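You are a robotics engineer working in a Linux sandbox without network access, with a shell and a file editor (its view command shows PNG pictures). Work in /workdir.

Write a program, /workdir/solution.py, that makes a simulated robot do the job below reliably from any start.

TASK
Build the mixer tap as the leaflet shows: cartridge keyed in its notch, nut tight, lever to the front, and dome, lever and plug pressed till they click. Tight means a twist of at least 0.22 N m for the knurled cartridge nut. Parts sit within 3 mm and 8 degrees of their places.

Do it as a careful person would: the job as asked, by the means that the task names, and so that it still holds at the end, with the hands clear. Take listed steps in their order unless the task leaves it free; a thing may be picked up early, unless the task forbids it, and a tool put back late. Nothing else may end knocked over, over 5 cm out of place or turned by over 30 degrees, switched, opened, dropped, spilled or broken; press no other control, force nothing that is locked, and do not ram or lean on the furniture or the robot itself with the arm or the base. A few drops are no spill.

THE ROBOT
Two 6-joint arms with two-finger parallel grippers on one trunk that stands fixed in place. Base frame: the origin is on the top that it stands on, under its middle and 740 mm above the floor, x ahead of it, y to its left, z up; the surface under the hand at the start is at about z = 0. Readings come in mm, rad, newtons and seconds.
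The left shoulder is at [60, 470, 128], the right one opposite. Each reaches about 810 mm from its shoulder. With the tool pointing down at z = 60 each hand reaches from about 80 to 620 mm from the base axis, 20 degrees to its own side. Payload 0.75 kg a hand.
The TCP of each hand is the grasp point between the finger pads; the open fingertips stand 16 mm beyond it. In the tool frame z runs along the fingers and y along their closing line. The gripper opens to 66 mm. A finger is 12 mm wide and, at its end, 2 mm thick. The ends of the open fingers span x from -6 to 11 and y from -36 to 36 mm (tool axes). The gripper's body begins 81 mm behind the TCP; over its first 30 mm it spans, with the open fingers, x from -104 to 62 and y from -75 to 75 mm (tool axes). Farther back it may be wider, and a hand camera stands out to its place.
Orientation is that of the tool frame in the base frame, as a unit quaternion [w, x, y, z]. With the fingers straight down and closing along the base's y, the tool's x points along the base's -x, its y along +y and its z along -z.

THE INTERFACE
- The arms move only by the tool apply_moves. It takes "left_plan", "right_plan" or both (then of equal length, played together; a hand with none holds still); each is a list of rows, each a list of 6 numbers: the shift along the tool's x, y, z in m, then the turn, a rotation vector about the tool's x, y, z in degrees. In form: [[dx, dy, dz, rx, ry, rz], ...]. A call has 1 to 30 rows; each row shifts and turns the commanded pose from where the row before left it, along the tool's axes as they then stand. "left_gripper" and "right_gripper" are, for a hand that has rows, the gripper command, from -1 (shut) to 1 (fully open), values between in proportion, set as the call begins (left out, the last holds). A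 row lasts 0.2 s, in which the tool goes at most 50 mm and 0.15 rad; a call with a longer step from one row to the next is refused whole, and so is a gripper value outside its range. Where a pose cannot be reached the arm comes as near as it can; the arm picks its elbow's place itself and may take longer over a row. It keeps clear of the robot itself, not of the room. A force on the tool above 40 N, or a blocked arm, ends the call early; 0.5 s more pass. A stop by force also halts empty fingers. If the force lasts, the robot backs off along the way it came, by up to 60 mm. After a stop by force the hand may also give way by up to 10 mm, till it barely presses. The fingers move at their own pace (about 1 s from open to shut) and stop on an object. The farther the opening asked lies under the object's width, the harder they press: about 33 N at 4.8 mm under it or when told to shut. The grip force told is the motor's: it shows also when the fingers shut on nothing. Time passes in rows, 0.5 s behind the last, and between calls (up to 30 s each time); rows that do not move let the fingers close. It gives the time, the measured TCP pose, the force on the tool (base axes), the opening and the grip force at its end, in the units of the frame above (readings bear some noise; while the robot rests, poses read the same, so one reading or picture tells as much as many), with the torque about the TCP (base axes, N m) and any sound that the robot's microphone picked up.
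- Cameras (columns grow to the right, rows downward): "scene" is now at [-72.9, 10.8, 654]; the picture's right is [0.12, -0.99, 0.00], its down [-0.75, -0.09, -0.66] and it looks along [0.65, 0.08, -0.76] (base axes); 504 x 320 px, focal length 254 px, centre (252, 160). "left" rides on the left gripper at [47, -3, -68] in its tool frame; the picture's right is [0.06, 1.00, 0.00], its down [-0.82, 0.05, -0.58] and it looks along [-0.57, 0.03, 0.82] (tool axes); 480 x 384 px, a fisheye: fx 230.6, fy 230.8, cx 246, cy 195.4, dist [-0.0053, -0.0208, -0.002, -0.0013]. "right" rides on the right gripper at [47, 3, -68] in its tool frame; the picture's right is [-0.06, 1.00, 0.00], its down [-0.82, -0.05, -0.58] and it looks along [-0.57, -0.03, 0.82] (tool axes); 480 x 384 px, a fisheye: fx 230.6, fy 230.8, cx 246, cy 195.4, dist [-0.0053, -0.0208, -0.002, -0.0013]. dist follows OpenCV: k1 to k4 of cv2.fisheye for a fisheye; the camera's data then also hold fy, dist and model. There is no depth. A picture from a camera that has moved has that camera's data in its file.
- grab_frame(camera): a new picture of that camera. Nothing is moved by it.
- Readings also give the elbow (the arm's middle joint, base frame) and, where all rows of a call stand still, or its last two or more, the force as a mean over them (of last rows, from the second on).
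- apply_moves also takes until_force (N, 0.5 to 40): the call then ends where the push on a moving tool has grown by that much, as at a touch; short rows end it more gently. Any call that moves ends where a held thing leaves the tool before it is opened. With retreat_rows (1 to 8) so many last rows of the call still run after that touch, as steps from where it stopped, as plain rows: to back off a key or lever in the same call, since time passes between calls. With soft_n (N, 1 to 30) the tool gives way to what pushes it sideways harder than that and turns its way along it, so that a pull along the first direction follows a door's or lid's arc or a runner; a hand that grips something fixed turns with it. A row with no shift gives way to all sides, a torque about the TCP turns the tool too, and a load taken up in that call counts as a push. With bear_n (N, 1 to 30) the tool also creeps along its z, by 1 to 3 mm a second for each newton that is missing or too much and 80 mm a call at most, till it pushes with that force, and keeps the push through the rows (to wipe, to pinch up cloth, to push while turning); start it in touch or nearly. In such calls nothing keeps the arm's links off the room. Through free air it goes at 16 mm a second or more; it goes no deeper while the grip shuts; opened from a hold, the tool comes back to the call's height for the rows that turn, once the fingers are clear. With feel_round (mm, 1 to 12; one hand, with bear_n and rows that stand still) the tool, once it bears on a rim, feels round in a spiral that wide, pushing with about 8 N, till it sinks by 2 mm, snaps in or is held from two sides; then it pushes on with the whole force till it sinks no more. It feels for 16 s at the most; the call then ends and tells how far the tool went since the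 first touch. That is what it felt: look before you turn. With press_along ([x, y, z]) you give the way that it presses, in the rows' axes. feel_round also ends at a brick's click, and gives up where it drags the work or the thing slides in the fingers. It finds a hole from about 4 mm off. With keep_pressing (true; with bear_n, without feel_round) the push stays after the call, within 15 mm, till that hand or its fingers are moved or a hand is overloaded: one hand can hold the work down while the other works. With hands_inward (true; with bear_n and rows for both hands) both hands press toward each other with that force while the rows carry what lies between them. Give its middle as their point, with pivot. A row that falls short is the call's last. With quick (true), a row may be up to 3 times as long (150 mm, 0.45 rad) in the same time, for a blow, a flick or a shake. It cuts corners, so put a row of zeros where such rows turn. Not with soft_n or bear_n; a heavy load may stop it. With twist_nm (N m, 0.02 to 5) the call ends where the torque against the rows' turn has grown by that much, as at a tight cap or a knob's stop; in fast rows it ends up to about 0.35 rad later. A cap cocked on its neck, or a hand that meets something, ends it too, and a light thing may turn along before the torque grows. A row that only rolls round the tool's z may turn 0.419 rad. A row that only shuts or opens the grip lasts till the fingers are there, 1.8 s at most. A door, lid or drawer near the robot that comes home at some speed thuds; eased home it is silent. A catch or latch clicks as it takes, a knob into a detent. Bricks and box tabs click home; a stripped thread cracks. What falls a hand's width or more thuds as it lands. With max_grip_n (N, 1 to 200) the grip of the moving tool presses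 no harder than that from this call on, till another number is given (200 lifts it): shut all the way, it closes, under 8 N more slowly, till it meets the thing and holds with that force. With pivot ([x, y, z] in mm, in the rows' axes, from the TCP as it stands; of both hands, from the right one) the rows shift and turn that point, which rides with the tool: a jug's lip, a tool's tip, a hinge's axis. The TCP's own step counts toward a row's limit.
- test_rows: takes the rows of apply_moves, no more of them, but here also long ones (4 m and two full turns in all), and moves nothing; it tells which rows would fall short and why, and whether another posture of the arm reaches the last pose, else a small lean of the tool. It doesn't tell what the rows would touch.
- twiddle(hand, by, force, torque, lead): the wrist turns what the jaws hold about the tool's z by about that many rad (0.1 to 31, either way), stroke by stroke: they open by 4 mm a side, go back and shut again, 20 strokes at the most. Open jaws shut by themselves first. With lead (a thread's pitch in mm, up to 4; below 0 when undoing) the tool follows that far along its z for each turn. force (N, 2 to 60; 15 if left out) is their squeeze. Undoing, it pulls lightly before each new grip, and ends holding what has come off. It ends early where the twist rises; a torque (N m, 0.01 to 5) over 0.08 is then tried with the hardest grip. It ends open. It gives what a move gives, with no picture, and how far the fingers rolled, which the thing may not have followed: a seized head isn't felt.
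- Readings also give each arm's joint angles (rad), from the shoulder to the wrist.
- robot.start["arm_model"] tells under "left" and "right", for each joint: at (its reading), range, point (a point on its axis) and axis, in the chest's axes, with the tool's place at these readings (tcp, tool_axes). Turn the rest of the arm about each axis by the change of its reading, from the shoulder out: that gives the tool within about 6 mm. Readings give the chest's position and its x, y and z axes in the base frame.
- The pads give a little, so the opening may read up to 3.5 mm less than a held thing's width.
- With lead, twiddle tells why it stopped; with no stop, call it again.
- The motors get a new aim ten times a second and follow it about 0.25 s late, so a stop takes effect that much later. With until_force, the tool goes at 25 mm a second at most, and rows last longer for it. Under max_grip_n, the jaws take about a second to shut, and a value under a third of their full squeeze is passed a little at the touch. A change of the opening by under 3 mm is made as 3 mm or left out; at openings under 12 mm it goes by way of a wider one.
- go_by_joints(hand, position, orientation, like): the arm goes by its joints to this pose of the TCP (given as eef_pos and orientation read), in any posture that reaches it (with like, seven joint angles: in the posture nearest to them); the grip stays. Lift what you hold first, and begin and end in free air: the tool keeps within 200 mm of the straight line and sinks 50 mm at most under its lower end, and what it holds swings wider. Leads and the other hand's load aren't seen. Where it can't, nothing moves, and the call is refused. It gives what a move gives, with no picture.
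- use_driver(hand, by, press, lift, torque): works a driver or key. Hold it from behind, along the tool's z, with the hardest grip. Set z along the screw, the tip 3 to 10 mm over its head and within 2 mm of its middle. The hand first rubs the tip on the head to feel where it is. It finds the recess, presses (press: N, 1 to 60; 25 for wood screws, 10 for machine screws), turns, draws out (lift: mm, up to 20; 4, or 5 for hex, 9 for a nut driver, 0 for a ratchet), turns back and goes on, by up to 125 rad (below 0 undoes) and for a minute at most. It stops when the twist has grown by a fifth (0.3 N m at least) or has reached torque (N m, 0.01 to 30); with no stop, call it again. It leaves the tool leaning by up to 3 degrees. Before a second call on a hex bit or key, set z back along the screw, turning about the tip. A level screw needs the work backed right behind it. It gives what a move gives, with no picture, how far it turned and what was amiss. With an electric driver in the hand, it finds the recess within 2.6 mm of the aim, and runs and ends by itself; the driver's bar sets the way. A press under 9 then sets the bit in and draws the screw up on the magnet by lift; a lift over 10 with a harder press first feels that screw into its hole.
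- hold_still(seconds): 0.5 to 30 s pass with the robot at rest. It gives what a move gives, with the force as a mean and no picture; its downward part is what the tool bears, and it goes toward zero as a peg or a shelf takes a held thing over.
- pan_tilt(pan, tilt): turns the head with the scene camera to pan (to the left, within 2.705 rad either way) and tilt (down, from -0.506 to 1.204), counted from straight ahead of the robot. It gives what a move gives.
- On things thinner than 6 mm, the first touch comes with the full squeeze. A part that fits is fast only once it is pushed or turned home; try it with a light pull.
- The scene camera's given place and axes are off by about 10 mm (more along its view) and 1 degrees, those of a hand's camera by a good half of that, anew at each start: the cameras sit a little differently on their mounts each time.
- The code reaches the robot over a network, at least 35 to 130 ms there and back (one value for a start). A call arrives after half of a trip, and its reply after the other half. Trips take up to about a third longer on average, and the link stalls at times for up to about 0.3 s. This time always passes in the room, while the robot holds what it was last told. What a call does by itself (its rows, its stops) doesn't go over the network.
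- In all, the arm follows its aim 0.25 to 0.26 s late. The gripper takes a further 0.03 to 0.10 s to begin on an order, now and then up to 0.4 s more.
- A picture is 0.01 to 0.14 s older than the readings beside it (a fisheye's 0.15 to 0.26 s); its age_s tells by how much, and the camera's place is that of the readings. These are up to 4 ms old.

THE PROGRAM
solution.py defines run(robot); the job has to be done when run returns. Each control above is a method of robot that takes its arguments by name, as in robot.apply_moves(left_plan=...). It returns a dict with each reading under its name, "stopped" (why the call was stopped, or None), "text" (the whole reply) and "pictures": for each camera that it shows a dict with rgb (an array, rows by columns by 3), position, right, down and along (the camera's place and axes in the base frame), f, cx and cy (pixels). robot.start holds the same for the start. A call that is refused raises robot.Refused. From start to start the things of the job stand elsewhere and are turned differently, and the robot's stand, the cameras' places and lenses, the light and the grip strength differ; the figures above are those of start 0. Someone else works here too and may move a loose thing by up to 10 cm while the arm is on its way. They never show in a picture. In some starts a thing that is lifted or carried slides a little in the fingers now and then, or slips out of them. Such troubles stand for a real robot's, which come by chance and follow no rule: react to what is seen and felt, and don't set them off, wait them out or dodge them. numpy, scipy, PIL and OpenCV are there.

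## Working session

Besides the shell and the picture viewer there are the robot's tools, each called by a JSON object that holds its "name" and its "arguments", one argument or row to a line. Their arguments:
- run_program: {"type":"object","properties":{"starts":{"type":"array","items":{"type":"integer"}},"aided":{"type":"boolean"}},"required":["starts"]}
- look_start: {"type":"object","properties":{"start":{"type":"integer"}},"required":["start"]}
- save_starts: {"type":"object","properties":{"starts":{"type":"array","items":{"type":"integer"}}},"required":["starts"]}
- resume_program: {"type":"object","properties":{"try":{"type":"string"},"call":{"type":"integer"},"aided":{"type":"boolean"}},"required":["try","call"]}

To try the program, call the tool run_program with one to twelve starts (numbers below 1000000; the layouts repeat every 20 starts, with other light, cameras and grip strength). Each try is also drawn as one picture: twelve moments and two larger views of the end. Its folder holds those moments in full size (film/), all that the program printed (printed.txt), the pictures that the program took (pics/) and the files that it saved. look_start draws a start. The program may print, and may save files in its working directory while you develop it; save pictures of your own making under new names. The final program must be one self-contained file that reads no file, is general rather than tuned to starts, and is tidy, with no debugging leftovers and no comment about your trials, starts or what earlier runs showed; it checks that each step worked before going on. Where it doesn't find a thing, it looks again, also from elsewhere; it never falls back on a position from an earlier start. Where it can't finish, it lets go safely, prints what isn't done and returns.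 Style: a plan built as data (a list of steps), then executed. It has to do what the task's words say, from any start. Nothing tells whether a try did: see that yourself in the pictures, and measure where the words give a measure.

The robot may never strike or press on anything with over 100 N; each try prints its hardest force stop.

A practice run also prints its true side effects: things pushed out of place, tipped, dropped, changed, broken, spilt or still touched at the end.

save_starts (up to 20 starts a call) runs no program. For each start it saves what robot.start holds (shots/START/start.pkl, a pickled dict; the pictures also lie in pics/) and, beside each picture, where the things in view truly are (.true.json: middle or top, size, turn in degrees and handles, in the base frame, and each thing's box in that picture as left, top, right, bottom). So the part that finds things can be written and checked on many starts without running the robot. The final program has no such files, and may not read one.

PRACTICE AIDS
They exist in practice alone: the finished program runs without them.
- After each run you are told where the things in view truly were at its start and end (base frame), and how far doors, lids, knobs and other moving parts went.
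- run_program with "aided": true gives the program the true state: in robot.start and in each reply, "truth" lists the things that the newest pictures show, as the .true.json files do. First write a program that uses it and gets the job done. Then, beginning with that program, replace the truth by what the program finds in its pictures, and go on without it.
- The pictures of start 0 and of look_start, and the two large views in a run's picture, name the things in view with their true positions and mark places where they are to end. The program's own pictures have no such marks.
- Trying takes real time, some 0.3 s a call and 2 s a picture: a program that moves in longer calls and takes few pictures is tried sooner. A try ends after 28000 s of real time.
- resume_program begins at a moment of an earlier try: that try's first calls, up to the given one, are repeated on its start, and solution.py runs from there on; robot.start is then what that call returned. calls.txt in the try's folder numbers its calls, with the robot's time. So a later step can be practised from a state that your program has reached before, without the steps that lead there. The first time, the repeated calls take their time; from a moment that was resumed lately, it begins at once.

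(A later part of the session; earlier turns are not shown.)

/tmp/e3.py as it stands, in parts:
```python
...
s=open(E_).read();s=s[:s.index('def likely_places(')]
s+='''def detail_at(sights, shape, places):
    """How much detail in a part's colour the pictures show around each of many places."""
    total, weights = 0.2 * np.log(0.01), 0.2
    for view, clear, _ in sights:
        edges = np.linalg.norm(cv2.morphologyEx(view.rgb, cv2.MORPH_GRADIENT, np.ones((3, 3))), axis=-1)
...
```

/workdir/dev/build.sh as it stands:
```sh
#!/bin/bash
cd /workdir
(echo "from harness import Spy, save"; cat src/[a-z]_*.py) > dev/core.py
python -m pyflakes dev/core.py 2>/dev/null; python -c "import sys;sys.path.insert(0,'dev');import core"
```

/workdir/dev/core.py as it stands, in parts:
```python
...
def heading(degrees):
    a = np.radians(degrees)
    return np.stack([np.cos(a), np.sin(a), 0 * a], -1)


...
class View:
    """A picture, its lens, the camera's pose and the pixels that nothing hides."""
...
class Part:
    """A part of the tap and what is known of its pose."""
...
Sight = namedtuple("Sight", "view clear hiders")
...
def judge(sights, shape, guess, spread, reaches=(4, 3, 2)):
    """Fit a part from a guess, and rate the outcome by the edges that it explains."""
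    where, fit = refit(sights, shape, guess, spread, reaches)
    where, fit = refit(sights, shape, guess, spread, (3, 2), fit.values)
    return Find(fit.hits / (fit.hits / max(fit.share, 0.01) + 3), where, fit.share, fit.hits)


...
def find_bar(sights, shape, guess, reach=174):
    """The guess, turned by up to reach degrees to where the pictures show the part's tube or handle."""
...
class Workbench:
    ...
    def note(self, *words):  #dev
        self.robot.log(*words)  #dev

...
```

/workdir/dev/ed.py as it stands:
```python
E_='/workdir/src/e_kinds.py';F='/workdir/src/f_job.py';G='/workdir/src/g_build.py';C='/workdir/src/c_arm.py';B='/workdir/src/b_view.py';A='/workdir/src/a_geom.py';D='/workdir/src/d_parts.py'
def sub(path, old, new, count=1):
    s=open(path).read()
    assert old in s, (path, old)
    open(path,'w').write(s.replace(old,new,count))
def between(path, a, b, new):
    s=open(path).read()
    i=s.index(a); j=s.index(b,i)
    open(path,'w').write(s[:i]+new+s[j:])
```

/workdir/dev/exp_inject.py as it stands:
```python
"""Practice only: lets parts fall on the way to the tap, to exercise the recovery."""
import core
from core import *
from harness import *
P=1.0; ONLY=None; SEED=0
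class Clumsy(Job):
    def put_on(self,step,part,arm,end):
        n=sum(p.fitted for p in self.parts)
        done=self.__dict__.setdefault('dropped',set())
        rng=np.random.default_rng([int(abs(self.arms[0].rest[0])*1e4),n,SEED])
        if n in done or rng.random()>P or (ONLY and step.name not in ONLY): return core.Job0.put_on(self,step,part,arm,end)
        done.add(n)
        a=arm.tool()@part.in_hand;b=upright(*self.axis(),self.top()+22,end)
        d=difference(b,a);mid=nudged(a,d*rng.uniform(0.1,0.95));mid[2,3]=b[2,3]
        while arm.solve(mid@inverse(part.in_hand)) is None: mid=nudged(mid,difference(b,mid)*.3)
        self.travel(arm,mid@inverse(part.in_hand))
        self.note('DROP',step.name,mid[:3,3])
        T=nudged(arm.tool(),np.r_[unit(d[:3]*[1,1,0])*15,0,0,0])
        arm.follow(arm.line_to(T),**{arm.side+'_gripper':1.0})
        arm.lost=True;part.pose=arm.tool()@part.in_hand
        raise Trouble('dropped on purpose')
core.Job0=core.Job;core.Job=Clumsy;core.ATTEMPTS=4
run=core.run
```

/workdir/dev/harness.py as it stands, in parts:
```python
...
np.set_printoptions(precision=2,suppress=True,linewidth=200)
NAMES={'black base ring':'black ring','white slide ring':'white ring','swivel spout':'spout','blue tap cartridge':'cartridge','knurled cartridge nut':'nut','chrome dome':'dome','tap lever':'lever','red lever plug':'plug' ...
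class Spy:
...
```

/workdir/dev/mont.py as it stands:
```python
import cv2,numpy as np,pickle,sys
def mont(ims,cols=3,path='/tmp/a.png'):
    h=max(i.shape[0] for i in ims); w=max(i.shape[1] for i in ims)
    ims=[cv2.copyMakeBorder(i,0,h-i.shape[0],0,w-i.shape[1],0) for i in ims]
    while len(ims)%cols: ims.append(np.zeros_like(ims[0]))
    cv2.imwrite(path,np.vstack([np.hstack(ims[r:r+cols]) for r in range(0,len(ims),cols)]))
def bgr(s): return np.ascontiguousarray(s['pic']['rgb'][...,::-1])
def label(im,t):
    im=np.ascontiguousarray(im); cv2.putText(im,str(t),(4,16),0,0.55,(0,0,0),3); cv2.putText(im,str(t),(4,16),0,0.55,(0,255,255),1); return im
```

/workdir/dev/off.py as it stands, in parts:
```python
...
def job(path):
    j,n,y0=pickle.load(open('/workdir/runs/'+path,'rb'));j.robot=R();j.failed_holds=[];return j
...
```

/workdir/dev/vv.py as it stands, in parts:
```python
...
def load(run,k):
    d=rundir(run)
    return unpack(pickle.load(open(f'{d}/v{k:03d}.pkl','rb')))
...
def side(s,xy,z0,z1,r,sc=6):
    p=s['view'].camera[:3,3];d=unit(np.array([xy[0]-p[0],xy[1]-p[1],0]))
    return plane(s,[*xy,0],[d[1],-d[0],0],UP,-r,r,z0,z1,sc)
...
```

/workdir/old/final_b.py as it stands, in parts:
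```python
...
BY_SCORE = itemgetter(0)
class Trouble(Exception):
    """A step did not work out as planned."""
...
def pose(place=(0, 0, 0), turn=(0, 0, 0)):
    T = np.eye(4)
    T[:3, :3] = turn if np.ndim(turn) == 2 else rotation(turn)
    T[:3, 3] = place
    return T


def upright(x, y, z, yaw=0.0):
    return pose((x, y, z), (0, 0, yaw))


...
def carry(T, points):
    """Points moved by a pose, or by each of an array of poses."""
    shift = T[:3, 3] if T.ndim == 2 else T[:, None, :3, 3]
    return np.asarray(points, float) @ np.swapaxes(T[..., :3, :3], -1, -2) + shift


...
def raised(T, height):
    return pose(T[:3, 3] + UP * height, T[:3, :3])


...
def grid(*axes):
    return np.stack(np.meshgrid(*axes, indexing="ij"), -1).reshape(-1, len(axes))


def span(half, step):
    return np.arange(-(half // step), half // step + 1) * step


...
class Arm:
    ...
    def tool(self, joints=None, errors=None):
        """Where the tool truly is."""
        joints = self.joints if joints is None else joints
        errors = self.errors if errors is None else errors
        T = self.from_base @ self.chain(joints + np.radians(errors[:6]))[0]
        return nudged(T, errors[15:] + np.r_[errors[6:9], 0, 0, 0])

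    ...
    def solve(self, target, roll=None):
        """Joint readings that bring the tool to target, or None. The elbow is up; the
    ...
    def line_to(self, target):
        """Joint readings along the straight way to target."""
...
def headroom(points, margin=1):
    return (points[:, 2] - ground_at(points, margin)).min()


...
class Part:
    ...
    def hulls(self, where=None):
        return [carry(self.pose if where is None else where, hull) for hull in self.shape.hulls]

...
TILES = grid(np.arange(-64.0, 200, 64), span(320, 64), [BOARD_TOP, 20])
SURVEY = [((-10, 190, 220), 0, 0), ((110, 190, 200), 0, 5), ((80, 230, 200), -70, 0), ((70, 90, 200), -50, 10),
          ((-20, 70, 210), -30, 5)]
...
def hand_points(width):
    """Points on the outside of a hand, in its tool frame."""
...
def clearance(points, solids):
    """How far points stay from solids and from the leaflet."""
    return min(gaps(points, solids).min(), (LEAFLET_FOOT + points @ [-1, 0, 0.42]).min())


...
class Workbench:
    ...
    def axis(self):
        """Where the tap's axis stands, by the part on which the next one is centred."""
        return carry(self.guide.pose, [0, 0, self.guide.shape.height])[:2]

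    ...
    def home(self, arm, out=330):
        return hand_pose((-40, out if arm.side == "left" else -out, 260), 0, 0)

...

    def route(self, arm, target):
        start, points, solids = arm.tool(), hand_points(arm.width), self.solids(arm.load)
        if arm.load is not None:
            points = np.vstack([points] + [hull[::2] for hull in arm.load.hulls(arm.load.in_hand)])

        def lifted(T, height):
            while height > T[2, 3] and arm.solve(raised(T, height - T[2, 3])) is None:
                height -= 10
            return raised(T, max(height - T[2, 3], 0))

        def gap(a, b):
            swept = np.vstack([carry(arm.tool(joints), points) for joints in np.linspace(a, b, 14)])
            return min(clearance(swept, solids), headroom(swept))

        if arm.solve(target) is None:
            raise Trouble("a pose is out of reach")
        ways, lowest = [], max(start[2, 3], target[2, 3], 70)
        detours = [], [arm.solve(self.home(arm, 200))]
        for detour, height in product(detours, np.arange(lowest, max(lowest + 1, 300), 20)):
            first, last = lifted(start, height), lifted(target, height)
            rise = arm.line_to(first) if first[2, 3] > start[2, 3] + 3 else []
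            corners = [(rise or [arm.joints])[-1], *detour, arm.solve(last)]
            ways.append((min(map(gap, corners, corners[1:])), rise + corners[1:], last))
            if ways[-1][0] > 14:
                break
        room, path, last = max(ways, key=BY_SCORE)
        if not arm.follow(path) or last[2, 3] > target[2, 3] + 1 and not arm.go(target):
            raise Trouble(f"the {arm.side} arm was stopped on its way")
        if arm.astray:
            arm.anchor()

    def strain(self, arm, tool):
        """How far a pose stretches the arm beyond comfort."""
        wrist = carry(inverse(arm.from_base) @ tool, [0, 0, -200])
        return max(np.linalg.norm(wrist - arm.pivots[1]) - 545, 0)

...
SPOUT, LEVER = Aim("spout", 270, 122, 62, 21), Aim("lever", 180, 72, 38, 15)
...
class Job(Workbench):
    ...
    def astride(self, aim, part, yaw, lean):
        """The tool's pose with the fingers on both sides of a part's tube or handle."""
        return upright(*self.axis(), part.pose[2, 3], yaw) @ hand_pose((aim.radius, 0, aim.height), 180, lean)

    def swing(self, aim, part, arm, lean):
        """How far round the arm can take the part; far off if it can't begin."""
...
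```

View /tmp/m.png

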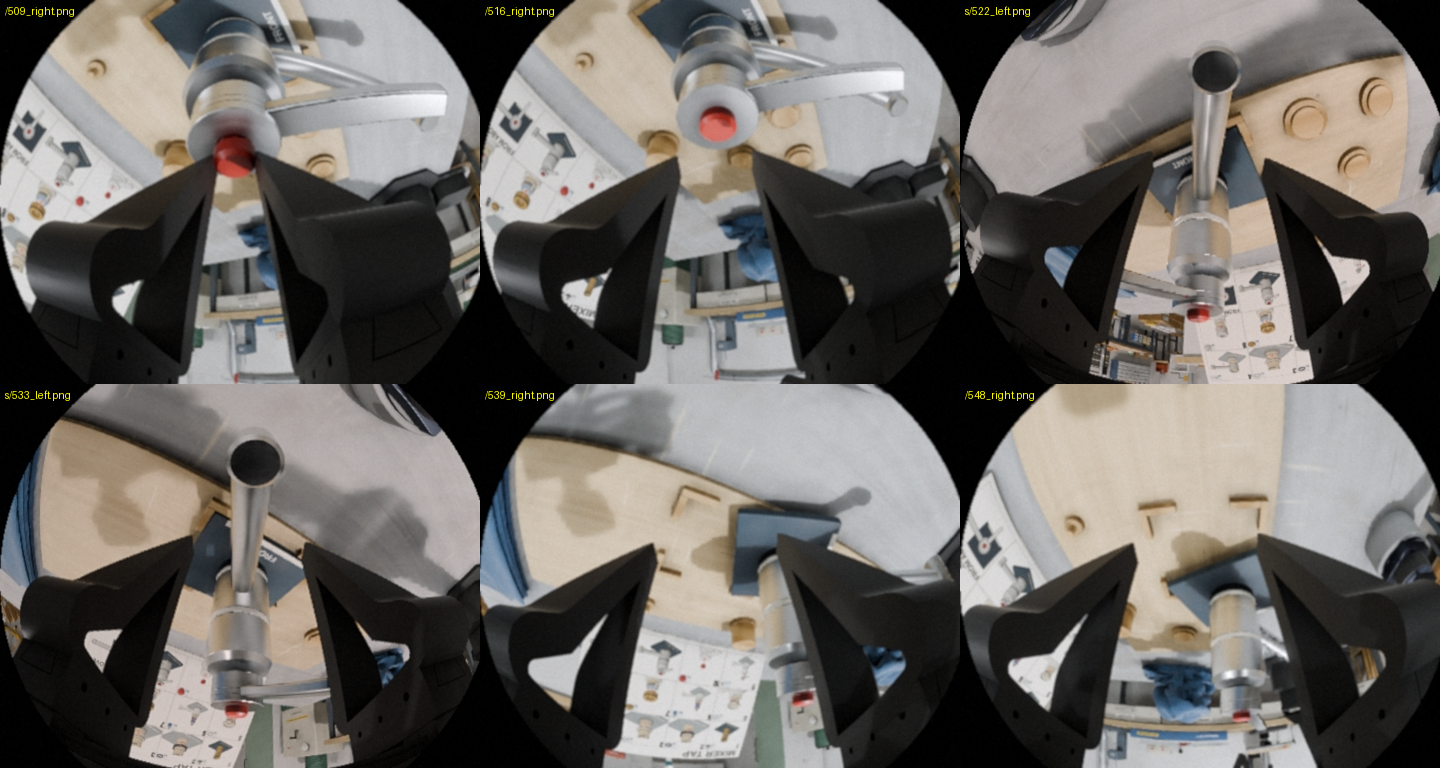

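```bash
cd /workdir; for d in runs/04[5-9]_start* runs/05[0-3]_start*; do [ -f $d/log.txt ] || continue; echo "${d#runs/} $(awk '/CHECKPOINT swivel/,0' $d/log.txt | grep -E "swivel spout|route|  turn " | sed -E 's/^\[[^]]*\] *//; s/\[[^]]*\]//g; s/\|.*//; s/swivel spout/SW/; s/route /r-/; s/room //; s/turn spout/T/; s/ +/ /g; s/([0-9]+\.[0-9])[0-9]{3,}/\1/g' | tr '\n' ';' | cut -c1-230)"; done | grep "SW left" | head -30; echo; cat runs/04[5-9]_start*/log.txt runs/05[0-3]_start*/log.txt | grep " route " | awk '{for(i=1;i<=NF;i++) if($i=="room") print $(i+1)}' | sort -n | uniq -c | head -22 | tr '\n' ';'
```

```text
047_start73 SW left 10 165.0 230.0;r-right 59 top 260;r-left 60 top 262;T 164.6 66 0.68 0.66 ;T -131.0 64 0.66 0.64 ;SW right 15 229.0 270.0;r-left 16 top 260;r-right 61 top 260;T -130.7 69 0.71 0.69 ;T -90.3 70 0.72 0.7 ;r-right 92 top 260;r
053_start128 SW left 10 149.4 209.4;r-right 59 top 260;r-left 60 top 262;T 150.0 68 0.68 0.66 ;T -150.9 55 0.56 0.55 ;SW right 15 -150.8 270.0;r-left -1 top 260;r-right 55 top 261;T -152.0 68 0.62 0.6 ;T -90.6 69 0.64 0.62 ;r-right 93 top 260;

      1 -21;      1 -1;      1 6;      1 7;      1 8;      2 9;      4 10;      4 11;      1 12;      4 13;     25 14;     31 15;     29 16;     55 17;     72 18;     85 19;     97 20;    169 21;    243 22;     64 23;     50 24;     41 25;
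```

```bash
cd /workdir; cat src/d_parts.py; grep -n "lever\|spout" src/e_kinds.py; cat dev/off.py; cat dev/res.sh; sed -n 1,200p dev/harness.py | head -90
```

```text
# ------------------------------------------------------------------ the board and the parts

BOARD_TOP, PLATE_TOP = 12.0, 24.0


def ground_at(points, margin=1):
    """The height of the plate, the board or the table under points."""
    x, y, _ = points.T
    off_plate, off_board = np.maximum(abs(x) - 55, abs(y) - 65), np.maximum(abs(x - 55) - 130, abs(y) - 290)
    return np.select([off_plate < margin, off_board < margin], [PLATE_TOP, BOARD_TOP], 0)


def headroom(points, margin=1):
    return (points[:, 2] - ground_at(points, margin)).min()


def board_outline(eye):
    """Edges of the board, the body's base plate and its white stripe, as seen from eye."""
    edges = []
    for x, way in ((-74.1, -1), (184.0, 1)):
        z = 0 if way * (eye[0] - x) > 0 else BOARD_TOP
        edges.append(line([x, -286, z], [x, 286, z], [way, 0, 0], COOLER, 70))
    for way in (1, -1):
        z = 0 if way * eye[1] > 290 else BOARD_TOP
        edges.append(line([-72, way * 289.2, z], [182, way * 289.2, z], [0, way, 0], COOLER, 30))
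        z = BOARD_TOP if way * eye[1] > 65 else PLATE_TOP
        edges.append(line([-22, way * 64.2, z], [22, way * 64.2, z], [0, way, 0], WARMER, 12))
        edges.append(line([-53.5, way * 50.2, PLATE_TOP], [-49, way * 50.2, PLATE_TOP], [0, way, 0], DARKER, 3))
    z = BOARD_TOP if eye[0] > 55 else PLATE_TOP
    edges.append(line([54.7, -33, z], [54.7, 33, z], [1, 0, 0], WARMER, 16))
    edges.append(line([-48.45, -48, PLATE_TOP], [-48.45, 48, PLATE_TOP], [1, 0, 0], DARKER, 24))
    if eye[0] < -55:
        edges.append(line([-54.2, -48, PLATE_TOP], [-54.2, 48, PLATE_TOP], [-1, 0, 0], DARKER, 24))
    return np.vstack(edges)


def find_board(view):
    """The board frame's pose in the base frame, from the scene camera, or None."""
    to_camera = inverse(view.camera)
    outline = board_outline(np.array([-300.0, 0, 600]))
    best = []
    for yaw in span(30, 3):
        turned = placed(to_camera @ upright(0, 0, 0, yaw), outline[::3])
        shifts = grid(np.arange(130.0, 480, 10), span(250, 10), [0])
        support = view.rate(turned + np.pad(shifts @ to_camera[:3, :3].T, ((0, 0), (0, 9)))[:, None], 2, view.clear)
        best.append((support.max(), upright(*shifts[support.argmax()], yaw)))
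    fits = []
    for _, guess in sorted(best, key=BY_SCORE, reverse=True)[:3]:
        fit = fit_edges([(view, view.clear, lambda step: placed(to_camera @ nudged(guess, step), outline))],
                        np.diag([20.0, 20, 15, 1, 1, 5]) ** 2, (6, 4, 3, 2))
        fits.append((fit.share, nudged(guess, fit.values)))
    share, board = max(fits, key=BY_SCORE)
    if share < 0.45:
        return None
    eye = view.camera[:3, 3]
    return upright(*(eye + (board[:3, 3] - eye) * eye[2] / (eye[2] - board[2, 3])), yaw_of(board))
115:    "spout": Shape([(21.9, 0), (28.6, 0), (28.6, 50), (21.9, 50)], CHANGED, CHROME, (0, 1, 2),
123:    "lever": Shape([(6, 0), (20.8, 0), (20.7, 23.9), (7.4, 23.2), (7.4, 17.7), (0, 17.7), (0, 14), (6, 14)],
"""offline planning on checkpoints"""
import sys; sys.path.insert(0,'/workdir/dev')
from vv import *
import exp_inject, time, core
class R:
    def log(s,*a): print(*a)
    def true(s,*a): return ''
def job(path):
    j,n,y0=pickle.load(open('/workdir/runs/'+path,'rb'));j.robot=R();j.failed_holds=[];return j
class Stop(Exception): pass
def ap(self,*a): raise Stop
core.Job0.approach=ap
#!/bin/bash
# usage: res.sh RUN_DIR STEP [LAST]   (resume at ck_stepSTEP, run to step LAST)
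cd /workdir; bash dev/build.sh
cat > solution.py <<EOT
import sys; sys.path.insert(0,'/workdir/dev')
from core import *
from harness import *
def run(robot):
    job=restore(robot,'/workdir/runs/$1/ck_step$2.pkl')
    steps=list(PLAN[$2:])
    while len(steps)>9-${3:-9}:
        save(job, f"step{len(PLAN) - len(steps)}")
        job.fit(steps); steps.pop(0)
    if not steps:
        job.swivel(SPOUT)
    job.clear_hands()
EOT
grep "CHECKPOINT step$2" runs/$1/log.txt
import pickle, os, sys, time, numpy as np
np.set_printoptions(precision=2,suppress=True,linewidth=200)
NAMES={'black base ring':'black ring','white slide ring':'white ring','swivel spout':'spout','blue tap cartridge':'cartridge','knurled cartridge nut':'nut','chrome dome':'dome','tap lever':'lever','red lever plug':'plug'}
class Spy:
    """development only: counts and logs the calls"""
    def __init__(s,robot,n=0):
        s.__dict__.update(robot=robot,n=n,last=robot.start,truth=robot.start.get('truth'),f=open('log.txt','a'),k=0,picture=None,g=open('replies.txt','a'))
        s.y0=([t['centre'][1] for t in s.truth or [] if t['name']=='tap body']+[None])[0]
    def log(s,*a):
        print(f'[{s.n} {s.last.get("time_s",0):.0f}s]',*a,file=s.f,flush=True)
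    def __getattr__(s,name):
        t=getattr(s.robot,name)
        if name in('start','Refused'): return t
        def call(**kw):
            s.n+=1
            r=t(**kw)
            if r.get('truth'): s.truth=r['truth']
            if name=='grab_frame': s.picture=r['pictures'][kw['camera']]
            else:
                s.last=r
                print(f'#{s.n}',name,{k:(np.round(v,4).tolist() if 'plan' in k else v) for k,v in kw.items()},'\n',r['text'].split('truth')[0],file=s.g,flush=True)
                head=[l for l in r['text'].split('\n') if not l.startswith(('left','right','chest','head pan','time_s','truth','stops so far'))]
                if head or r['stopped']: s.log('   >>',name,{k:v for k,v in kw.items() if 'plan' not in k},r['stopped'],'|',' '.join(head)[:500])
            return r
        return call
    def keep(s,tag,view=None,**what):
        s.k+=1
        small=dict(camera=view.camera,clear=np.packbits(view.clear>0.5),white=view.white,registered=view.registered)
        pickle.dump(dict(tag=tag,pic=s.picture,truth=s.truth,n=s.n,small=small,y0=s.y0,**what),open(f'v{s.k:03d}.pkl','wb'))
        return s.k
    def true(s,name,T):
        from core import carry,yaw_of,wrap
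        if not s.truth or s.y0 is None: return ''
        ts=[t for t in s.truth if NAMES.get(t['name'])==name]
        if not ts: return 'TRUE unseen'
        def miss(t): return carry(T,{'spout':(71,0,42.5),'lever':(37,0,19),'cartridge':(2,0,34.5)}.get(name,(0,0,t['size'][2]/2)))-np.array(t['centre'])+[275,s.y0,0]
        t=min(ts,key=lambda t:np.linalg.norm(miss(t)))
        return f"| ERR {miss(t).round(1)} tilt {t['tilt']}"+(f" dyaw {wrap(yaw_of(T)-t['yaw']+(0 if name=='spout' else 90)):.0f}" if name in('spout','lever','cartridge') else '')
def save(job,name):
    r=job.robot;job.robot=None
    for a in job.arms:a.robot=None
    pickle.dump((job,r.n,r.y0),open(f'ck_{name}.pkl','wb'));job.robot=r
    for a in job.arms:a.robot=r
    r.log('CHECKPOINT',name,'call',r.n)
def restore(robot,path):
    job,n,y0=pickle.load(open(path,'rb'));job.robot=Spy(robot,n);job.robot.y0=y0
    for a in job.arms:
        a.robot=job.robot; a.__dict__.setdefault("astray",False)
        if a.side+'_eef_pos' in robot.start:
            d=np.linalg.norm(np.array(robot.start[a.side+'_eef_pos'])-a.reply[a.side+'_eef_pos'])
            if d>3 and a.reply['time_s']==max(b.reply['time_s'] for b in job.arms): raise SystemExit(f'replay differs by {d} mm')
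    return job
def true_parts(truth):
    from core import upright,pose,rotation,carry
    y0=[t for t in truth if t['name']=='tap body'][0]['centre'][1];out=[]
    for t in truth:
        n={'black base ring':'black ring','white slide ring':'white ring','swivel spout':'spout','blue tap cartridge':'cartridge','knurled cartridge nut':'nut','chrome dome':'dome','tap lever':'lever','red lever plug':'plug'}.get(t['name'])
        if not n: continue
        c=np.array(t['centre'])-[275,y0,0];yaw=t['yaw']-(90 if n in('cartridge','lever') else 0)
        off={'spout':(71,0,42.5),'lever':(37,0,19),'cartridge':(2,0,34.5)}.get(n,(0,0,t['size'][2]/2))
        T=pose(c,rotation((0,0,yaw))@rotation((0,t['tilt'] if n in('spout','lever') else 0,0)))@pose(-np.array(off))
        out.append((n,T))
    return out
def tell(robot,*names):
    y0=[t for t in robot.start['truth'] if t['name']=='tap body'] if robot.start.get('truth') else None
    for t in robot.truth or []:
        if any(n in t['name'] for n in names): robot.log('      TRUE',t['name'],t['centre'],t['yaw'],t['tilt'],t['foot_top_z'],{k:v for k,v in t.items() if k not in('name','centre','yaw','tilt','foot_top_z','size','box')})
```

```bash
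cd /workdir; for f in runs/04[1-9]_start*/log.txt runs/05[0-3]_start*/log.txt; do awk -v f=${f#runs/} '/CHECKPOINT/{ck=$4} / route /{for(i=1;i<=NF;i++) if($i=="room" && $(i+1)<14) print f, ck, $0, " <- ", prev} !/ look /{prev=substr($0,1,70)}' $f; done | sed 's/\/log.txt//; s/  */ /g' | cut -c1-200; sed -n 95,135p src/e_kinds.py; grep -n "def solids" -B2 -A22 src/e_kinds.py; grep -n "def credible" -A8 src/*.py
```

```text
041_start41 swivel [438 593s] route right [-117.6 33.63 159. ] room 9 top 198 <- [437 591s] swivel spout right 15 164.2984511859014 270.0
041_start43 swivel [519 723s] route right [-118.83 31.12 159. ] room 10 top 200 <- [518 721s] swivel spout right 15 165.1840497115823 270.0
041_start46 swivel [447 632s] route right [-118.74 29.39 159. ] room 13 top 204 <- [446 630s] swivel spout right 15 165.93650198470814 270.0
043_start45 step8 [445 603s] route right [-118.05 32.19 159. ] room 11 top 201 <- [444 600s] swivel spout right 15 165.13073621120057 270.0
045_start49 swivel [526 741s] route right [-117.25 31.92 159. ] room 9 top 200 <- [525 739s] swivel spout right 15 165.33912217965386 270.0
045_start52 swivel [456 580s] route right [-121.71 -0.1 159. ] room 11 top 193 <- [455 578s] swivel spout right 15 179.84269823790316 270.0
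045_start53 swivel [462 600s] route right [-121.8 0.82 159. ] room 9 top 187 <- [461 599s] swivel spout right 15 179.4555881454663 270.0
045_start60 swivel [418 595s] route right [-119.07 31.69 159. ] room 13 top 203 <- [417 594s] swivel spout right 15 165.36267313510555 270.0
046_start61 found3_1 [756 1094s] route left [-33.4 -86.46 81.45] room 13 top 161 <- [754 1086s] route right [ -40. -330. 260.] room 73 top 260
046_start61 found3_1 [772 1111s] route left [-40. 330. 260.] room 11 top 280 <- [768 1107s] TROUBLE plug the plug is not in the hand as it should be
046_start63 found1_2 [537 783s] route right [ 0.77 3.03 214.03] room 10 top 214 <- [537 783s] inspect lever [ -0.44 0.14 149.92] tilt 1.2 yaw 176.6 
046_start63 swivel [648 938s] route right [-118.87 31.84 159. ] room 11 top 201 <- [647 936s] swivel spout right 15 165.5021623977054 270.0
046_start65 swivel [615 881s] route right [-118.18 31.74 159. ] room 7 top 196 <- [614 878s] swivel spout right 15 164.9442333371676 270.0
046_start66 swivel [883 1432s] route right [-117.9 33.2 159. ] room 8 top 197 <- [882 1430s] swivel spout right 15 164.9405585337355 270.0
046_start68 swivel [679 1014s] route right [-117.27 31.69 159. ] room 13 top 204 <- [678 1012s] swivel spout right 15 165.1449241573419 270.0
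047_start72 swivel [828 1218s] route right [-122.49 0.6 159. ] room 6 top 190 <- [826 1212s] route left [-40. 330. 260.] room 62 top 260
047_start75 found1_3 [835 1443s] route right [ -40. -330. 260.] room 10 top 260 <- [833 1442s] TROUBLE dome a pose is out of reach
049_start78 swivel [703 976s] route right [-118.06 30.95 159. ] room 11 top 201 <- [702 974s] swivel spout right 15 165.58186530989167 270.0
049_start79 step2 [148 194s] route left [-40. 330. 260.] room 10 top 260 <- [144 191s] TROUBLE spout dropped on purpose
053_start124 found2_7 [265 375s] route left [ 1.4 3.2 193.87] room -21 top 194 <- [265 375s] hold 56.3 [ 0.14 0.26 -0.08 -0.03 0.52 0.16] 62 0.67 
053_start125 swivel [500 679s] route right [-117.39 32.68 159. ] room 10 top 193 <- [498 675s] route left [-40. 330. 260.] room 60 top 260
053_start126 swivel [483 666s] route right [-118.17 31.32 159. ] room 13 top 203 <- [482 664s] swivel spout right 15 165.36172862340038 270.0
053_start128 swivel [504 670s] route left [-40. 330. 260.] room -1 top 260 <- [503 669s] swivel spout right 15 -150.87326834201372 270.0
053_start130 swivel [1021 1641s] route right [-122.3 0.28 159. ] room 12 top 218 <- [1020 1640s] swivel spout right 15 -179.63844743398369 270.0
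    def surface(self, eye, up):
        """Points on the tinted faces that eye sees well. Chrome counts where it mirrors the ceiling."""
        points, normals = self.faces.transpose(1, 0, 2)
        towards = unit(eye - points)
        facing = (normals * towards).sum(1)
        true_colour = (2 * facing * (normals @ up) - towards @ up > 0.2) | (self.tint is not CHROME)
        return points[(facing > 0.3) & true_colour & self.in_sight(points, eye)]


# Bounds of brightness, redness and greenness, as logarithms against the board's wood.
BLACK = [(-4, -0.25), (-0.7, 0.05), (-0.15, 0.15)]
WHITE = [(-0.15, 2), (-0.6, -0.08), (-0.1, 0.1)]
CHROME = [(-0.9, 2), (-0.6, -0.1), (-0.1, 0.1)]
BLUE = [(-3, 1), (-4, -0.45), (-0.5, 0.7)]
BRASS = [(-2, 1), (-0.1, 4), (0.06, 1.5)]
RED = [(-2, 1), (0.1, 4), (-1.5, -0.12)]
SHAPES = {
    "body": Shape([(0, 0), (21, 0), (20.8, 99.8), (17.9, 99.6), (17.9, 68), (0, 68)], CHANGED, BRASS, (1,)),
    "black ring": Shape([(22.25, 0), (28.5, 0), (28.5, 12), (22.25, 12)], LIGHTER, BLACK, (0, 1, 2)),
    "white ring": Shape([(21.9, 0), (28.4, 0), (28.4, 6), (21.9, 6)], BESIDE_WHITE, WHITE, (0, 2)),
    "spout": Shape([(21.9, 0), (28.6, 0), (28.6, 50), (21.9, 50)], CHANGED, CHROME, (0, 1, 2),
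                   [Bar((30, 24.1), (146, 68.5), 10.2, 10.2, False), Bar((158.4, 53), (158.4, 85), 11.7, 11.7, False)],
                   droop=20),
    "cartridge": Shape([(0, 0.3), (17, 0.3), (17, 40), (12, 40), (12, 55), (4.9, 55), (4.9, 69), (0, 69)],
                       CHANGED, BLUE, (1, 2), [Bar((18.7, 17), (18.7, 38.5), 3.3, 2.1, True)]),
    "nut": Shape([(21.5, 0), (24.45, 0), (24.7, 18.9), (12.5, 19.2), (12.5, 16), (21.5, 16)], COOLER, BRASS, (1, 2, 4)),
    "dome": Shape([(26, 0), (28.8, 0), (29.05, 36), (26, 42), (13.3, 46.1), (13.3, 40), (26, 38)],
                  CHANGED, CHROME, (1, 3)),
    "lever": Shape([(6, 0), (20.8, 0), (20.7, 23.9), (7.4, 23.2), (7.4, 17.7), (0, 17.7), (0, 14), (6, 14)],
                   CHANGED, CHROME, (0, 1, 2), [Bar((22, 18.1), (95, 32.7), 6.8, 3.7, True)]),
    "plug": Shape([(0, 0), (6.2, 0), (6.6, 6), (8.85, 6), (8.85, 11.8), (7, 14), (0, 14)],
                  -REDDER, RED, (0, 1, 3, 5)),
}


class Part:
    """A part of the tap and what is known of its pose."""

    def __init__(self, name, where, fitted=False):
        self.name, self.shape, self.pose, self.fitted = name, SHAPES[name], where, fitted
        self.in_hand = None
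141-        return carry(self.pose, self.shape.middle)
142-
143:    def solids(self):
144-        """Upright cylinders that hold the part."""
145-        solids = []
146-        for hull in self.hulls():
147-            low, high = hull.min(0), hull.max(0)
148-            middle = (low + high)[:2] / 2
149-            solids.append([*middle, 0, 0, np.linalg.norm(hull[:, :2] - middle, axis=1).max(), low[2], high[2]])
150-        return np.array(solids)
151-
152-
153-# ------------------------------------------------------------------ finding parts
154-
155-# A sight is a view, the mask of its pixels to use, and the parts that may stand in the way.
156-Sight = namedtuple("Sight", "view clear hiders")
157-Find = namedtuple("Find", "merit pose share hits")
158-JITTERS = np.random.default_rng(0).normal(size=(120, 6))
159-
160-
161-def eye_for(view, T):
162-    return carry(inverse(T), view.camera[:3, 3])
163-
164-
165-def unhidden(sight, T, samples):
src/e_kinds.py:239:def credible(find, expected):
src/e_kinds.py-240-    """Whether to believe a find. The nearer it lies to the expected pose, the less proof it needs."""
src/e_kinds.py-241-    return find.merit > np.interp(np.linalg.norm((find.pose - expected)[:3, 3]), [2, 6], [0.25, 0.37])
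src/e_kinds.py-242-
src/e_kinds.py-243-
src/e_kinds.py-244-def sweep(sights, shape, start, poses, slack, bars=False):
src/e_kinds.py-245-    """For each of many poses near start: how well edges within slack (mm) run along the outline
src/e_kinds.py-246-    of the hub, or else of the bars. A bar that is mostly hidden counts for little."""
src/e_kinds.py-247-    total, weights = np.zeros(len(poses)), 1.0 + 15 * bars * len(sights)
```

```bash
cd /workdir; for d in runs/04[5-9]_start* runs/05[0-3]_start*; do [ -f $d/log.txt ] || continue; awk '/CHECKPOINT swivel/,0' $d/log.txt | grep -E "swivel spout" | awk -v d=${d#runs/} '{printf "%s %s l%s %.0f>%.0f\n", "", $5,$6,($7+360)%360,$8}' | tr '\n' ' '; echo; done | sed 's/ \([0-9]\+\)[0-9]>/ \1x>/g' | sort | uniq -c; cat runs/04[5-9]_start*/log.txt runs/05[0-3]_start*/log.txt | grep "  turn " | awk '{print $4, $8}' | sort | awk '{a[$1]=a[$1]" "$2} END{for(k in a) print k, substr(a[k],1,120)}'
```

```text
      6 
      1  left l10 14x>209  right l15 20x>270 
      1  left l10 16x>230  right l15 22x>270 
      1  right l10 16x>270 
      1  right l15 14x>270 
      3  right l15 15x>270 
     26  right l15 16x>270 
      2  right l15 17x>270 
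      2  right l15 18x>270 
      3  right l15 19x>270 
spout  0.54 0.55 0.55 0.57 0.58 0.58 0.59 0.6 0.6 0.6 0.6 0.6 0.61 0.61 0.61 0.61 0.62 0.62 0.62 0.62 0.62 0.62 0.63 0.63 0.63
lever  0.46 0.51 0.53 0.55 0.55 0.56 0.56 0.56 0.56 0.57 0.57 0.58 0.58 0.58 0.59 0.6 0.6 0.6 0.6 0.61 0.61 0.61 0.61 0.62 0.6
```

```bash
cd /workdir; cat > solution.py <<'EOF'
def run(robot):
    print(robot.start["text"].split("truth")[0][:900])
    r = robot.grab_frame(camera="scene")
    for t in r.get("truth", []):
        if t["name"] in ("tap body", "tap lever", "swivel spout"):
            print(t["name"], t["centre"], t["yaw"], t["tilt"])
EOF
```

```text
(no output)
```

{"name": "resume_program", "arguments": {
  "try": "054_start119",
  "call": 488,
  "aided": true
}}

```text
start 119: the program ran to its end; ended at 691 s after 1 calls; force stops 0; side effects: none; picture: runs/055_start119/film.png
truly, at the start (base frame, mm): black base ring middle [245.0, 145.0, 26.0], turned -90.0 degrees; white slide ring middle [245.0, 240.0, 23.0], turned -90.0 degrees; white slide ring middle [330.0, 200.0, 23.0], turned -90.0 degrees; swivel spout middle [420.0, 187.0, 60.0], turned 90.0 degrees; blue tap cartridge middle [259.0, -135.0, 47.0], turned -89.0 degrees; knurled cartridge nut middle [245.0, -210.0, 22.0], turned -90.0 degrees; chrome dome middle [330.0, -125.0, 35.0], turned -90.0 degrees; tap lever middle [420.0, -93.0, 37.0], turned 0.0 degrees; red lever plug middle [317.0, -218.0, 19.0], turned 37.0 degrees; tap body middle [275.0, 10.0, 68.0], turned -90.0 degrees; tap parts board middle [330.0, 10.0, 28.0], turned -90.0 degrees; mixer tap leaflet middle [636.0, 42.0, 133.0], turned -94.0 degrees; folded blue t-shirt middle [391.0, -447.0, 29.0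], turned -89.0 degrees; folded blue t-shirt middle [397.0, -443.0, 9.0], turned -91.0 degrees; blue work t-shirt middle [378.0, 479.0, 54.0], its own corners (two of the hem, then the upper outer ends) [[467.0, 449.0, 2.0], [418.0, 468.0, 1.0], [481.0, 540.0, 16.0], [451.0, 522.0, 5.0]], the middle of its top edge [349.0, 484.0, 98.0], 10% lying open
truly, at the end (base frame, mm): black base ring middle [247.0, 69.0, 40.0], turned -162.0 degrees; white slide ring middle [248.0, 65.0, 106.0], turned -175.0 degrees; white slide ring middle [248.0, 68.0, 49.0], turned -162.0 degrees; swivel spout middle [190.0, 106.0, 96.0], turned 146.0 degrees; blue tap cartridge middle [248.0, 67.0, 137.0], turned -159.0 degrees; knurled cartridge nut middle [249.0, 64.0, 136.0], turned -174.0 degrees; chrome dome middle [249.0, 64.0, 132.0], turned -146.0 degrees; tap lever middle [237.0, 98.0, 179.0], turned -159.0 degrees; red lever plug middle [250.0, 63.0, 184.0], turned -14.0 degrees; blue work t-shirt middle [378.0, 479.0, 54.0], its own corners (two of the hem, then the upper outer ends) [[467.0, 449.0, 2.0], [418.0, 468.0, 1.0], [481.0, 540.0, 16.0], [451.0, 522.0, 5.0]], the middle of its top edge [349.0, 484.0, 98.0], 10% lying open; folded blue t-shirt middle [391.0, -447.0, 29.0], turned -89.0 degrees; folded blue t-shirt middle [397.0, -443.0, 9.0], turned -91.0 degrees; tap body middle [248.0, 67.0, 79.0], turned -156.0 degrees; tap parts board middle [330.0, 10.0, 28.0], turned -90.0 degrees
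time_s: 690.6
left_eef_pos: [231.2, 334.1, 261.5]
left_orientation: [-0.017, 0.002, 0.999, -0.027]
left_ft_force: [3.9, -2.9, 2.7]
left_torque: [0.09, 0.02, -0.01]
left_width: 50.9
left_grip_force: 0.1
left_joint angles: [0.613, -0.459, 0.0, 1.906, 0.065, 1.693, 0.616]
left_elbow: [-5.1, 516.1, 422.9]
right_eef_pos: [229.9, -316.1, 265.1]
right_orientation: [-0.012, -0.002, 1.0, 0.024]
right_ft_force: [-0.8, -0.2, -0.1]
right_torque: [0.06, -0.04, 0.0]
right_width: 51.7
right_grip_force: 0.0
right_joint angles: [0.691, -0.429, 0.0, 1.871, 0.052, 1.689, 0.693]
right_elbow: [5.0, -515.1, 426.2]
left joints allow a turn about the tool's z of: [3.665, -2.443]
chest position: [-0.0, -0.1, 128.1]
chest axes: [[1.0, 0.0, 0.0], [0.0, 1.0, 0.0], [0.0, 0.0, 1.0]]
head pan, tilt: [-0.086, 0.819]
swivel spout [190.0, 106.0, 96.0] 146.0 2
tap lever [237.0, 98.0, 179.0] -159.0 2
tap body [248.0, 67.0, 79.0] -156.0 2
```

```bash
cd /workdir; cp old/final_b.py solution.py
```

```text
(no output)
```

```bash
cd /workdir; diff -q solution.py old/final_b.py; cp -r src old/src14; cat > /tmp/e2.py <<'EOF'
import sys; sys.path.insert(0,'/workdir/dev')
from ed import *
sub(F,'''    def route(self, arm, target):
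        start, points, solids''','''    def route(self, arm, target):
        """Rise, cross over or round all that stands in the way, and sink to target."""
        start, points, solids''')
sub(F,'''        def gap(a, b):
            swept = np.vstack([carry(arm.tool(joints), points) for joints in np.linspace(a, b, 14)])
            return min(clearance(swept, solids), headroom(swept))

        if arm.solve(target) is None:
            raise Trouble("a pose is out of reach")
        ways, lowest = [], max(start[2, 3], target[2, 3], 70)
        detours = [], [arm.solve(self.home(arm, 200))]
        for detour, height in product(detours, np.arange(lowest, max(lowest + 1, 300), 20)):
            first, last = lifted(start, height), lifted(target, height)
            rise = arm.line_to(first) if first[2, 3] > start[2, 3] + 3 else []
            corners = [(rise or [arm.joints])[-1], *detour, arm.solve(last)]
            ways.append((min(map(gap, corners, corners[1:])), rise + corners[1:], last))
            if ways[-1][0] > 14:
                break
        room, path, last = max(ways, key=BY_SCORE)
        self.note("route", arm.side, target[:3, 3], "room", round(room), "top", round(last[2, 3]))  #dev
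''','''        def gap(a, b, count=30):
            swept = np.vstack([carry(arm.tool(joints), points) for joints in np.linspace(a, b, count)])
            return min(clearance(swept, solids), headroom(swept))

        def way(height, corners):
            """The room along a way by these corners, what its two ends have, its path and its last pose."""
            first, last = lifted(start, height), lifted(target, height)
            rise = arm.line_to(first) if first[2, 3] > start[2, 3] + 3 else []
            a, b = (rise or [arm.joints])[-1], arm.solve(last)
            path = [a, *corners(a, b), b]
            return min(map(gap, path, path[1:])), min(gap(a, a, 1), gap(b, b, 1)), rise + path[1:], last

        if arm.solve(target) is None:
            raise Trouble("a pose is out of reach")
        ways, lowest = [], max(start[2, 3], target[2, 3], 70)
        for height, corners in XX:
            pass
''')
EOF
python - <<'EOF'
import sys; sys.path.insert(0,'/workdir/dev')
from ed import *
sub(F,'''    def route(self, arm, target):
        start, points, solids = arm.tool(), hand_points(arm.width), self.solids(arm.load)
        if arm.load is not None:
            points = np.vstack([points] + [hull[::2] for hull in arm.load.hulls(arm.load.in_hand)])

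        def lifted(T, height):
            while height > T[2, 3] and arm.solve(raised(T, height - T[2, 3])) is None:
                height -= 10
            return raised(T, max(height - T[2, 3], 0))

        def gap(a, b):
            swept = np.vstack([carry(arm.tool(joints), points) for joints in np.linspace(a, b, 14)])
            return min(clearance(swept, solids), headroom(swept))

        if arm.solve(target) is None:
            raise Trouble("a pose is out of reach")
        ways, lowest = [], max(start[2, 3], target[2, 3], 70)
        detours = [], [arm.solve(self.home(arm, 200))]
        for detour, height in product(detours, np.arange(lowest, max(lowest + 1, 300), 20)):
            first, last = lifted(start, height), lifted(target, height)
            rise = arm.line_to(first) if first[2, 3] > start[2, 3] + 3 else []
            corners = [(rise or [arm.joints])[-1], *detour, arm.solve(last)]
            ways.append((min(map(gap, corners, corners[1:])), rise + corners[1:], last))
            if ways[-1][0] > 14:
                break
        room, path, last = max(ways, key=BY_SCORE)
        self.note("route", arm.side, target[:3, 3], "room", round(room), "top", round(last[2, 3]))  #dev
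''','''    def crossings(self, arm, target):
        """Ways to target, the plain ones first: straight up, across by some corners, and straight
        down. Gives for each the joint readings of the rise and of the crossing, and its last pose."""
        def lifted(T, height):
            while height > T[2, 3] and arm.solve(raised(T, height - T[2, 3])) is None:
                height -= 10
            return raised(T, max(height - T[2, 3], 0))

        start, plain = arm.tool(), []
        lowest = max(start[2, 3], target[2, 3], 70)
        for height in np.arange(lowest, max(lowest + 1, 300), 20):
            first, last = lifted(start, height), lifted(target, height)
            rise = arm.line_to(first) if first[2, 3] > start[2, 3] + 3 else []
            plain.append((rise, [(rise or [arm.joints])[-1], arm.solve(last)], last))
            yield plain[-1]
        for rise, (a, b), last in plain:
            yield rise, [a, arm.solve(self.home(arm, 200)), b], last
        for shift, share, (rise, (a, b), last) in product(SIDESTEPS, (0.5, 0.2, 0.8), (plain[-1], plain[0])):
            between = a + share * (b - a)
            corner = arm.solve(pose(shift) @ arm.tool(between), between[5])
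            if corner is not None:
                yield rise, [a, corner, b], last

    def plan_route(self, arm, target):
        """The joint readings of a free way to a pose above target, and that pose."""
        points, solids, ways = hand_points(arm.width), self.solids(arm.load), []
        if arm.load is not None:
            points = np.vstack([points] + [hull[::2] for hull in arm.load.hulls(arm.load.in_hand)])

        def room_at(postures):
            swept = np.vstack([carry(arm.tool(joints), points) for joints in postures])
            return min(clearance(swept, solids), headroom(swept))

        if arm.solve(target) is None:
            raise Trouble("a pose is out of reach")
        for rise, corners, last in self.crossings(arm, target):
            room = min(room_at(np.linspace(a, b, 30)) for a, b in zip(corners, corners[1:]))
            ways.append((round(room), rise + corners[1:], last))
            if room > 14:
                break
        room, path, last = max(ways, key=BY_SCORE)
        self.note("route", arm.side, target[:3, 3], "room", room, "top", round(last[2, 3]), "ways", len(ways), "ends", round(room_at([arm.joints])), round(room_at([arm.solve(target)])))  #dev
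        if room < min(5, room_at([arm.joints]) - 1):
            raise Trouble(f"there is no free way for the {arm.side} hand")
        return path, last

    def route(self, arm, target):
        path, last = self.plan_route(arm, target)
''')
sub(F,'''SURVEY = [((-10''','''SIDESTEPS = sorted(grid(span(120, 60), span(120, 60), [40, 0]), key=np.linalg.norm)[1:]
SURVEY = [((-10''')
EOF
bash dev/build.sh; cat > dev/rt.py <<'EOF'
"""offline: routes round the finished tap, from the swivel checkpoints"""
import sys; sys.path.insert(0,'/workdir/dev')
from off import *
import glob
for f in sorted(sum((glob.glob(f'/workdir/runs/{p}*/ck_swivel.pkl') for p in sys.argv[1:]),[])):
    j=job(f.replace('/workdir/runs/',''));out=[]
    j.note=lambda *a:out.append(f'{a[4]}/{a[8]}w')
    sp=next(p for p in j.parts if p.name=='spout');z=sp.pose[2,3];t=time.time();res=[]
    for yaw0 in (148,165):
        yaw=yaw0
        for _ in range(3):
            sp.pose=upright(*j.axis(),z,yaw)
            cost,arm,lean=min([(abs(j.swing(SPOUT,sp,a,l)-270)+0.2*abs(l-15)+0.1*j.strain(a,j.astride(SPOUT,sp,yaw,l)),a,l) for a,l in product(j.arms,range(0,36,5))],key=BY_SCORE)
            end=j.swing(SPOUT,sp,arm,lean);arm.width=51;out.clear()
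            try:
                arm.joints=arm.solve(j.home(arm));j.plan_route(arm,raised(j.astride(SPOUT,sp,yaw,lean),55))
                sp.pose=upright(*j.axis(),z,end);arm.joints=arm.solve(raised(j.astride(SPOUT,sp,end,lean),50));j.plan_route(arm,j.home(arm))
            except Trouble as e: out.append('REFUSED')
            res.append(f'{arm.side[0]}{lean} {yaw:.0f}>{end:.0f} '+','.join(out));yaw=end
            if end==270: break
        res.append('|')
    print(f[14:-14],' '.join(res),f'{time.time()-t:.0f}s',flush=True)
EOF
timeout 550 python dev/rt.py 053 047
```

```text
047_start69 l15 148>208 57/1w,19/130w r15 208>270 57/1w,92/1w | r15 165>270 16/1w,92/1w | 5s
047_start70 r15 148>270 19/1w,92/1w | r15 165>270 54/1w,92/1w | 0s
047_start71 l15 148>208 57/1w,14/157w r15 208>270 52/1w,92/1w | r15 165>270 15/16w,92/1w | 6s
047_start72 l10 148>228 58/1w,19/7w r15 228>270 60/1w,92/1w | l10 165>230 58/1w,16/7w r15 230>270 61/1w,92/1w | 1s
047_start73 l10 148>233 57/1w,18/5w r15 233>270 65/1w,92/1w | l10 165>230 57/1w,15/2w r15 230>270 61/1w,92/1w | 1s
047_start75 r15 148>270 15/1w,92/1w | r15 165>270 52/1w,92/1w | 0s
047_start76 r15 148>270 15/1w,92/1w | r15 165>270 31/1w,92/1w | 0s
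053_start121 l15 148>208 57/1w,18/129w r15 208>270 52/1w,92/1w | r15 165>270 15/16w,92/1w | 5s
053_start124 r15 148>270 14/1w,92/1w | r15 165>270 27/1w,92/1w | 0s
053_start125 l10 148>208 56/1w,15/194w r15 208>270 36/1w,92/1w | r10 165>270 15/15w,93/1w | 7s
053_start126 l15 148>208 58/1w,15/194w r15 208>270 58/1w,92/1w | r15 165>270 15/15w,92/1w | 7s
053_start128 l15 148>208 57/1w,21/129w r15 208>270 52/1w,92/1w | r15 165>270 16/1w,92/1w | 5s
053_start130 r15 148>270 20/1w,72/1w | r15 165>270 19/1w,72/1w | 0s
053_start136 r15 148>270 15/2w,92/1w | r15 165>270 56/1w,92/1w | 0s
053_start137 l10 148>213 58/1w,18/130w r15 213>270 58/1w,92/1w | r15 165>270 16/16w,92/1w | 5s
```

```bash
cd /workdir; cat dev/vv.py | head -40; cat > dev/tm.py <<'EOF'
"""offline: merit of check_turn when the tap is / is not where it is expected"""
import sys; sys.path.insert(0,'/workdir/dev')
from vv import *
import glob
rng=np.random.default_rng(0);out={}
for f in sorted(glob.glob('/workdir/runs/053_*/v*.pkl')+glob.glob('/workdir/runs/047_*/v*.pkl')):
    d=pickle.load(open(f,'rb'))
    if not d['tag'].startswith('turn'): continue
    name=d['tag'][5:];view=View(d['pic']);s=d['small'];view.camera=s['camera'];view.white=s['white']
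    view.clear=np.unpackbits(s['clear'])[:view.clear.size].reshape(view.clear.shape).astype(view.clear.dtype)
    for dist in (0,12,25,60):
        M=pose(dist*heading(rng.uniform(0,360)))
        parts=[Part(n,M@p) for n,p in d['parts']];part=[p for p in parts if p.name==name][0]
        sights=[Sight(view,view.clear,[p for p in parts if p is not part])];spread=np.diag([0.7,0.7,0.7,0.5,0.5,4])**2
        find=max((judge(sights,part.shape,g,spread,(7,5,3,2)) for g in (part.pose,find_bar(sights,part.shape,part.pose,48))),key=lambda f:f.hits)
        out.setdefault((name,dist),[]).append(find.merit)
for k,v in sorted(out.items()): print(k,len(v),np.percentile(v,[0,5,50,90,100]).round(2))
EOF
timeout 500 python dev/tm.py
```

```text
from core import *
from mont import *
import glob,os
np.set_printoptions(precision=2,suppress=True,linewidth=200)
def rundir(run): return f'/workdir/runs/{run}' if os.path.isdir(f'/workdir/runs/{run}') else glob.glob(f'/workdir/runs/{run}*')[0]
def unpack(s):
    if 'small' in s:
        v=s['view']=View(s['pic']);m=s['small'];v.camera,v.white,v.registered=m['camera'],m['white'],m['registered']
        v.clear=np.unpackbits(m['clear']).reshape(v.clear.shape).astype(np.float32)
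    return s
def load(run,k):
    d=rundir(run)
    return unpack(pickle.load(open(f'{d}/v{k:03d}.pkl','rb')))
def loadall(run):
    d=rundir(run)
    return {int(f[-7:-4]):unpack(pickle.load(open(f,'rb'))) for f in sorted(glob.glob(d+'/v*.pkl'))}
def img(s): return np.ascontiguousarray(s['pic']['rgb'][...,::-1])
def samp(s,P):
    u=s['view'].seen(P).astype(np.float32); return cv2.remap(img(s),u[...,0],u[...,1],cv2.INTER_CUBIC)
def plane(s,o,e,f,s0,s1,z0,z1,sc=6):
    a,z=np.meshgrid(np.arange(s0,s1,1/sc),np.arange(z1,z0,-1/sc))
    im=samp(s,np.array(o)+a[...,None]*np.array(e)+z[...,None]*np.array(f))
    for zz in range(int(np.ceil(z0/5))*5,int(z1),5):
        y=int((z1-zz)*sc);cv2.line(im,(0,y),(8 if zz%10 else 16,y),(0,255,0));cv2.line(im,(im.shape[1]-8,y),(im.shape[1],y),(0,255,0))
        if zz%10==0:cv2.putText(im,str(zz),(0,y-2),0,.4,(0,0,255))
    for ss in range(int(np.ceil(s0/5))*5,int(s1),5):
        x=int((ss-s0)*sc);cv2.line(im,(x,0),(x,6 if ss%10 else 12),(0,255,0))
        if ss%10==0:cv2.putText(im,str(ss),(x-8,24),0,.35,(0,0,255))
    return im
def side(s,xy,z0,z1,r,sc=6):
    p=s['view'].camera[:3,3];d=unit(np.array([xy[0]-p[0],xy[1]-p[1],0]))
    return plane(s,[*xy,0],[d[1],-d[0],0],UP,-r,r,z0,z1,sc)
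def top(s,xy,z,r,sc=6,ry=None): return plane(s,[*xy,z],[0,-1,0],[1,0,0],-(ry or r),ry or r,-r,r,sc)
def over(s,outs,scale=2,box=None,col=((0,255,0),(255,0,255),(0,255,255),(255,255,0)),mask=False,view=None,flip=True):
    v=view or s['view'];im=img(s)
    if mask is not False:
        m=v.clear if mask is True else mask
        im=im.copy();im[...,0]=np.where(m>0,im[...,0],im[...,0]//2+100)
    im=cv2.resize(im,None,fx=scale,fy=scale,interpolation=cv2.INTER_CUBIC)
    for o,c in zip(outs,col*9):
('lever', 0) 29 [0.51 0.55 0.64 0.71 0.72]
('lever', 12) 29 [0.13 0.18 0.23 0.33 0.35]
('lever', 25) 29 [0.15 0.16 0.22 0.3  0.33]
('lever', 60) 29 [0.07 0.09 0.2  0.26 0.39]
('spout', 0) 34 [0.55 0.57 0.64 0.69 0.7 ]
('spout', 12) 34 [0.17 0.18 0.26 0.45 0.5 ]
('spout', 25) 34 [0.14 0.17 0.24 0.31 0.42]
('spout', 60) 34 [0.08 0.14 0.22 0.27 0.31]
```

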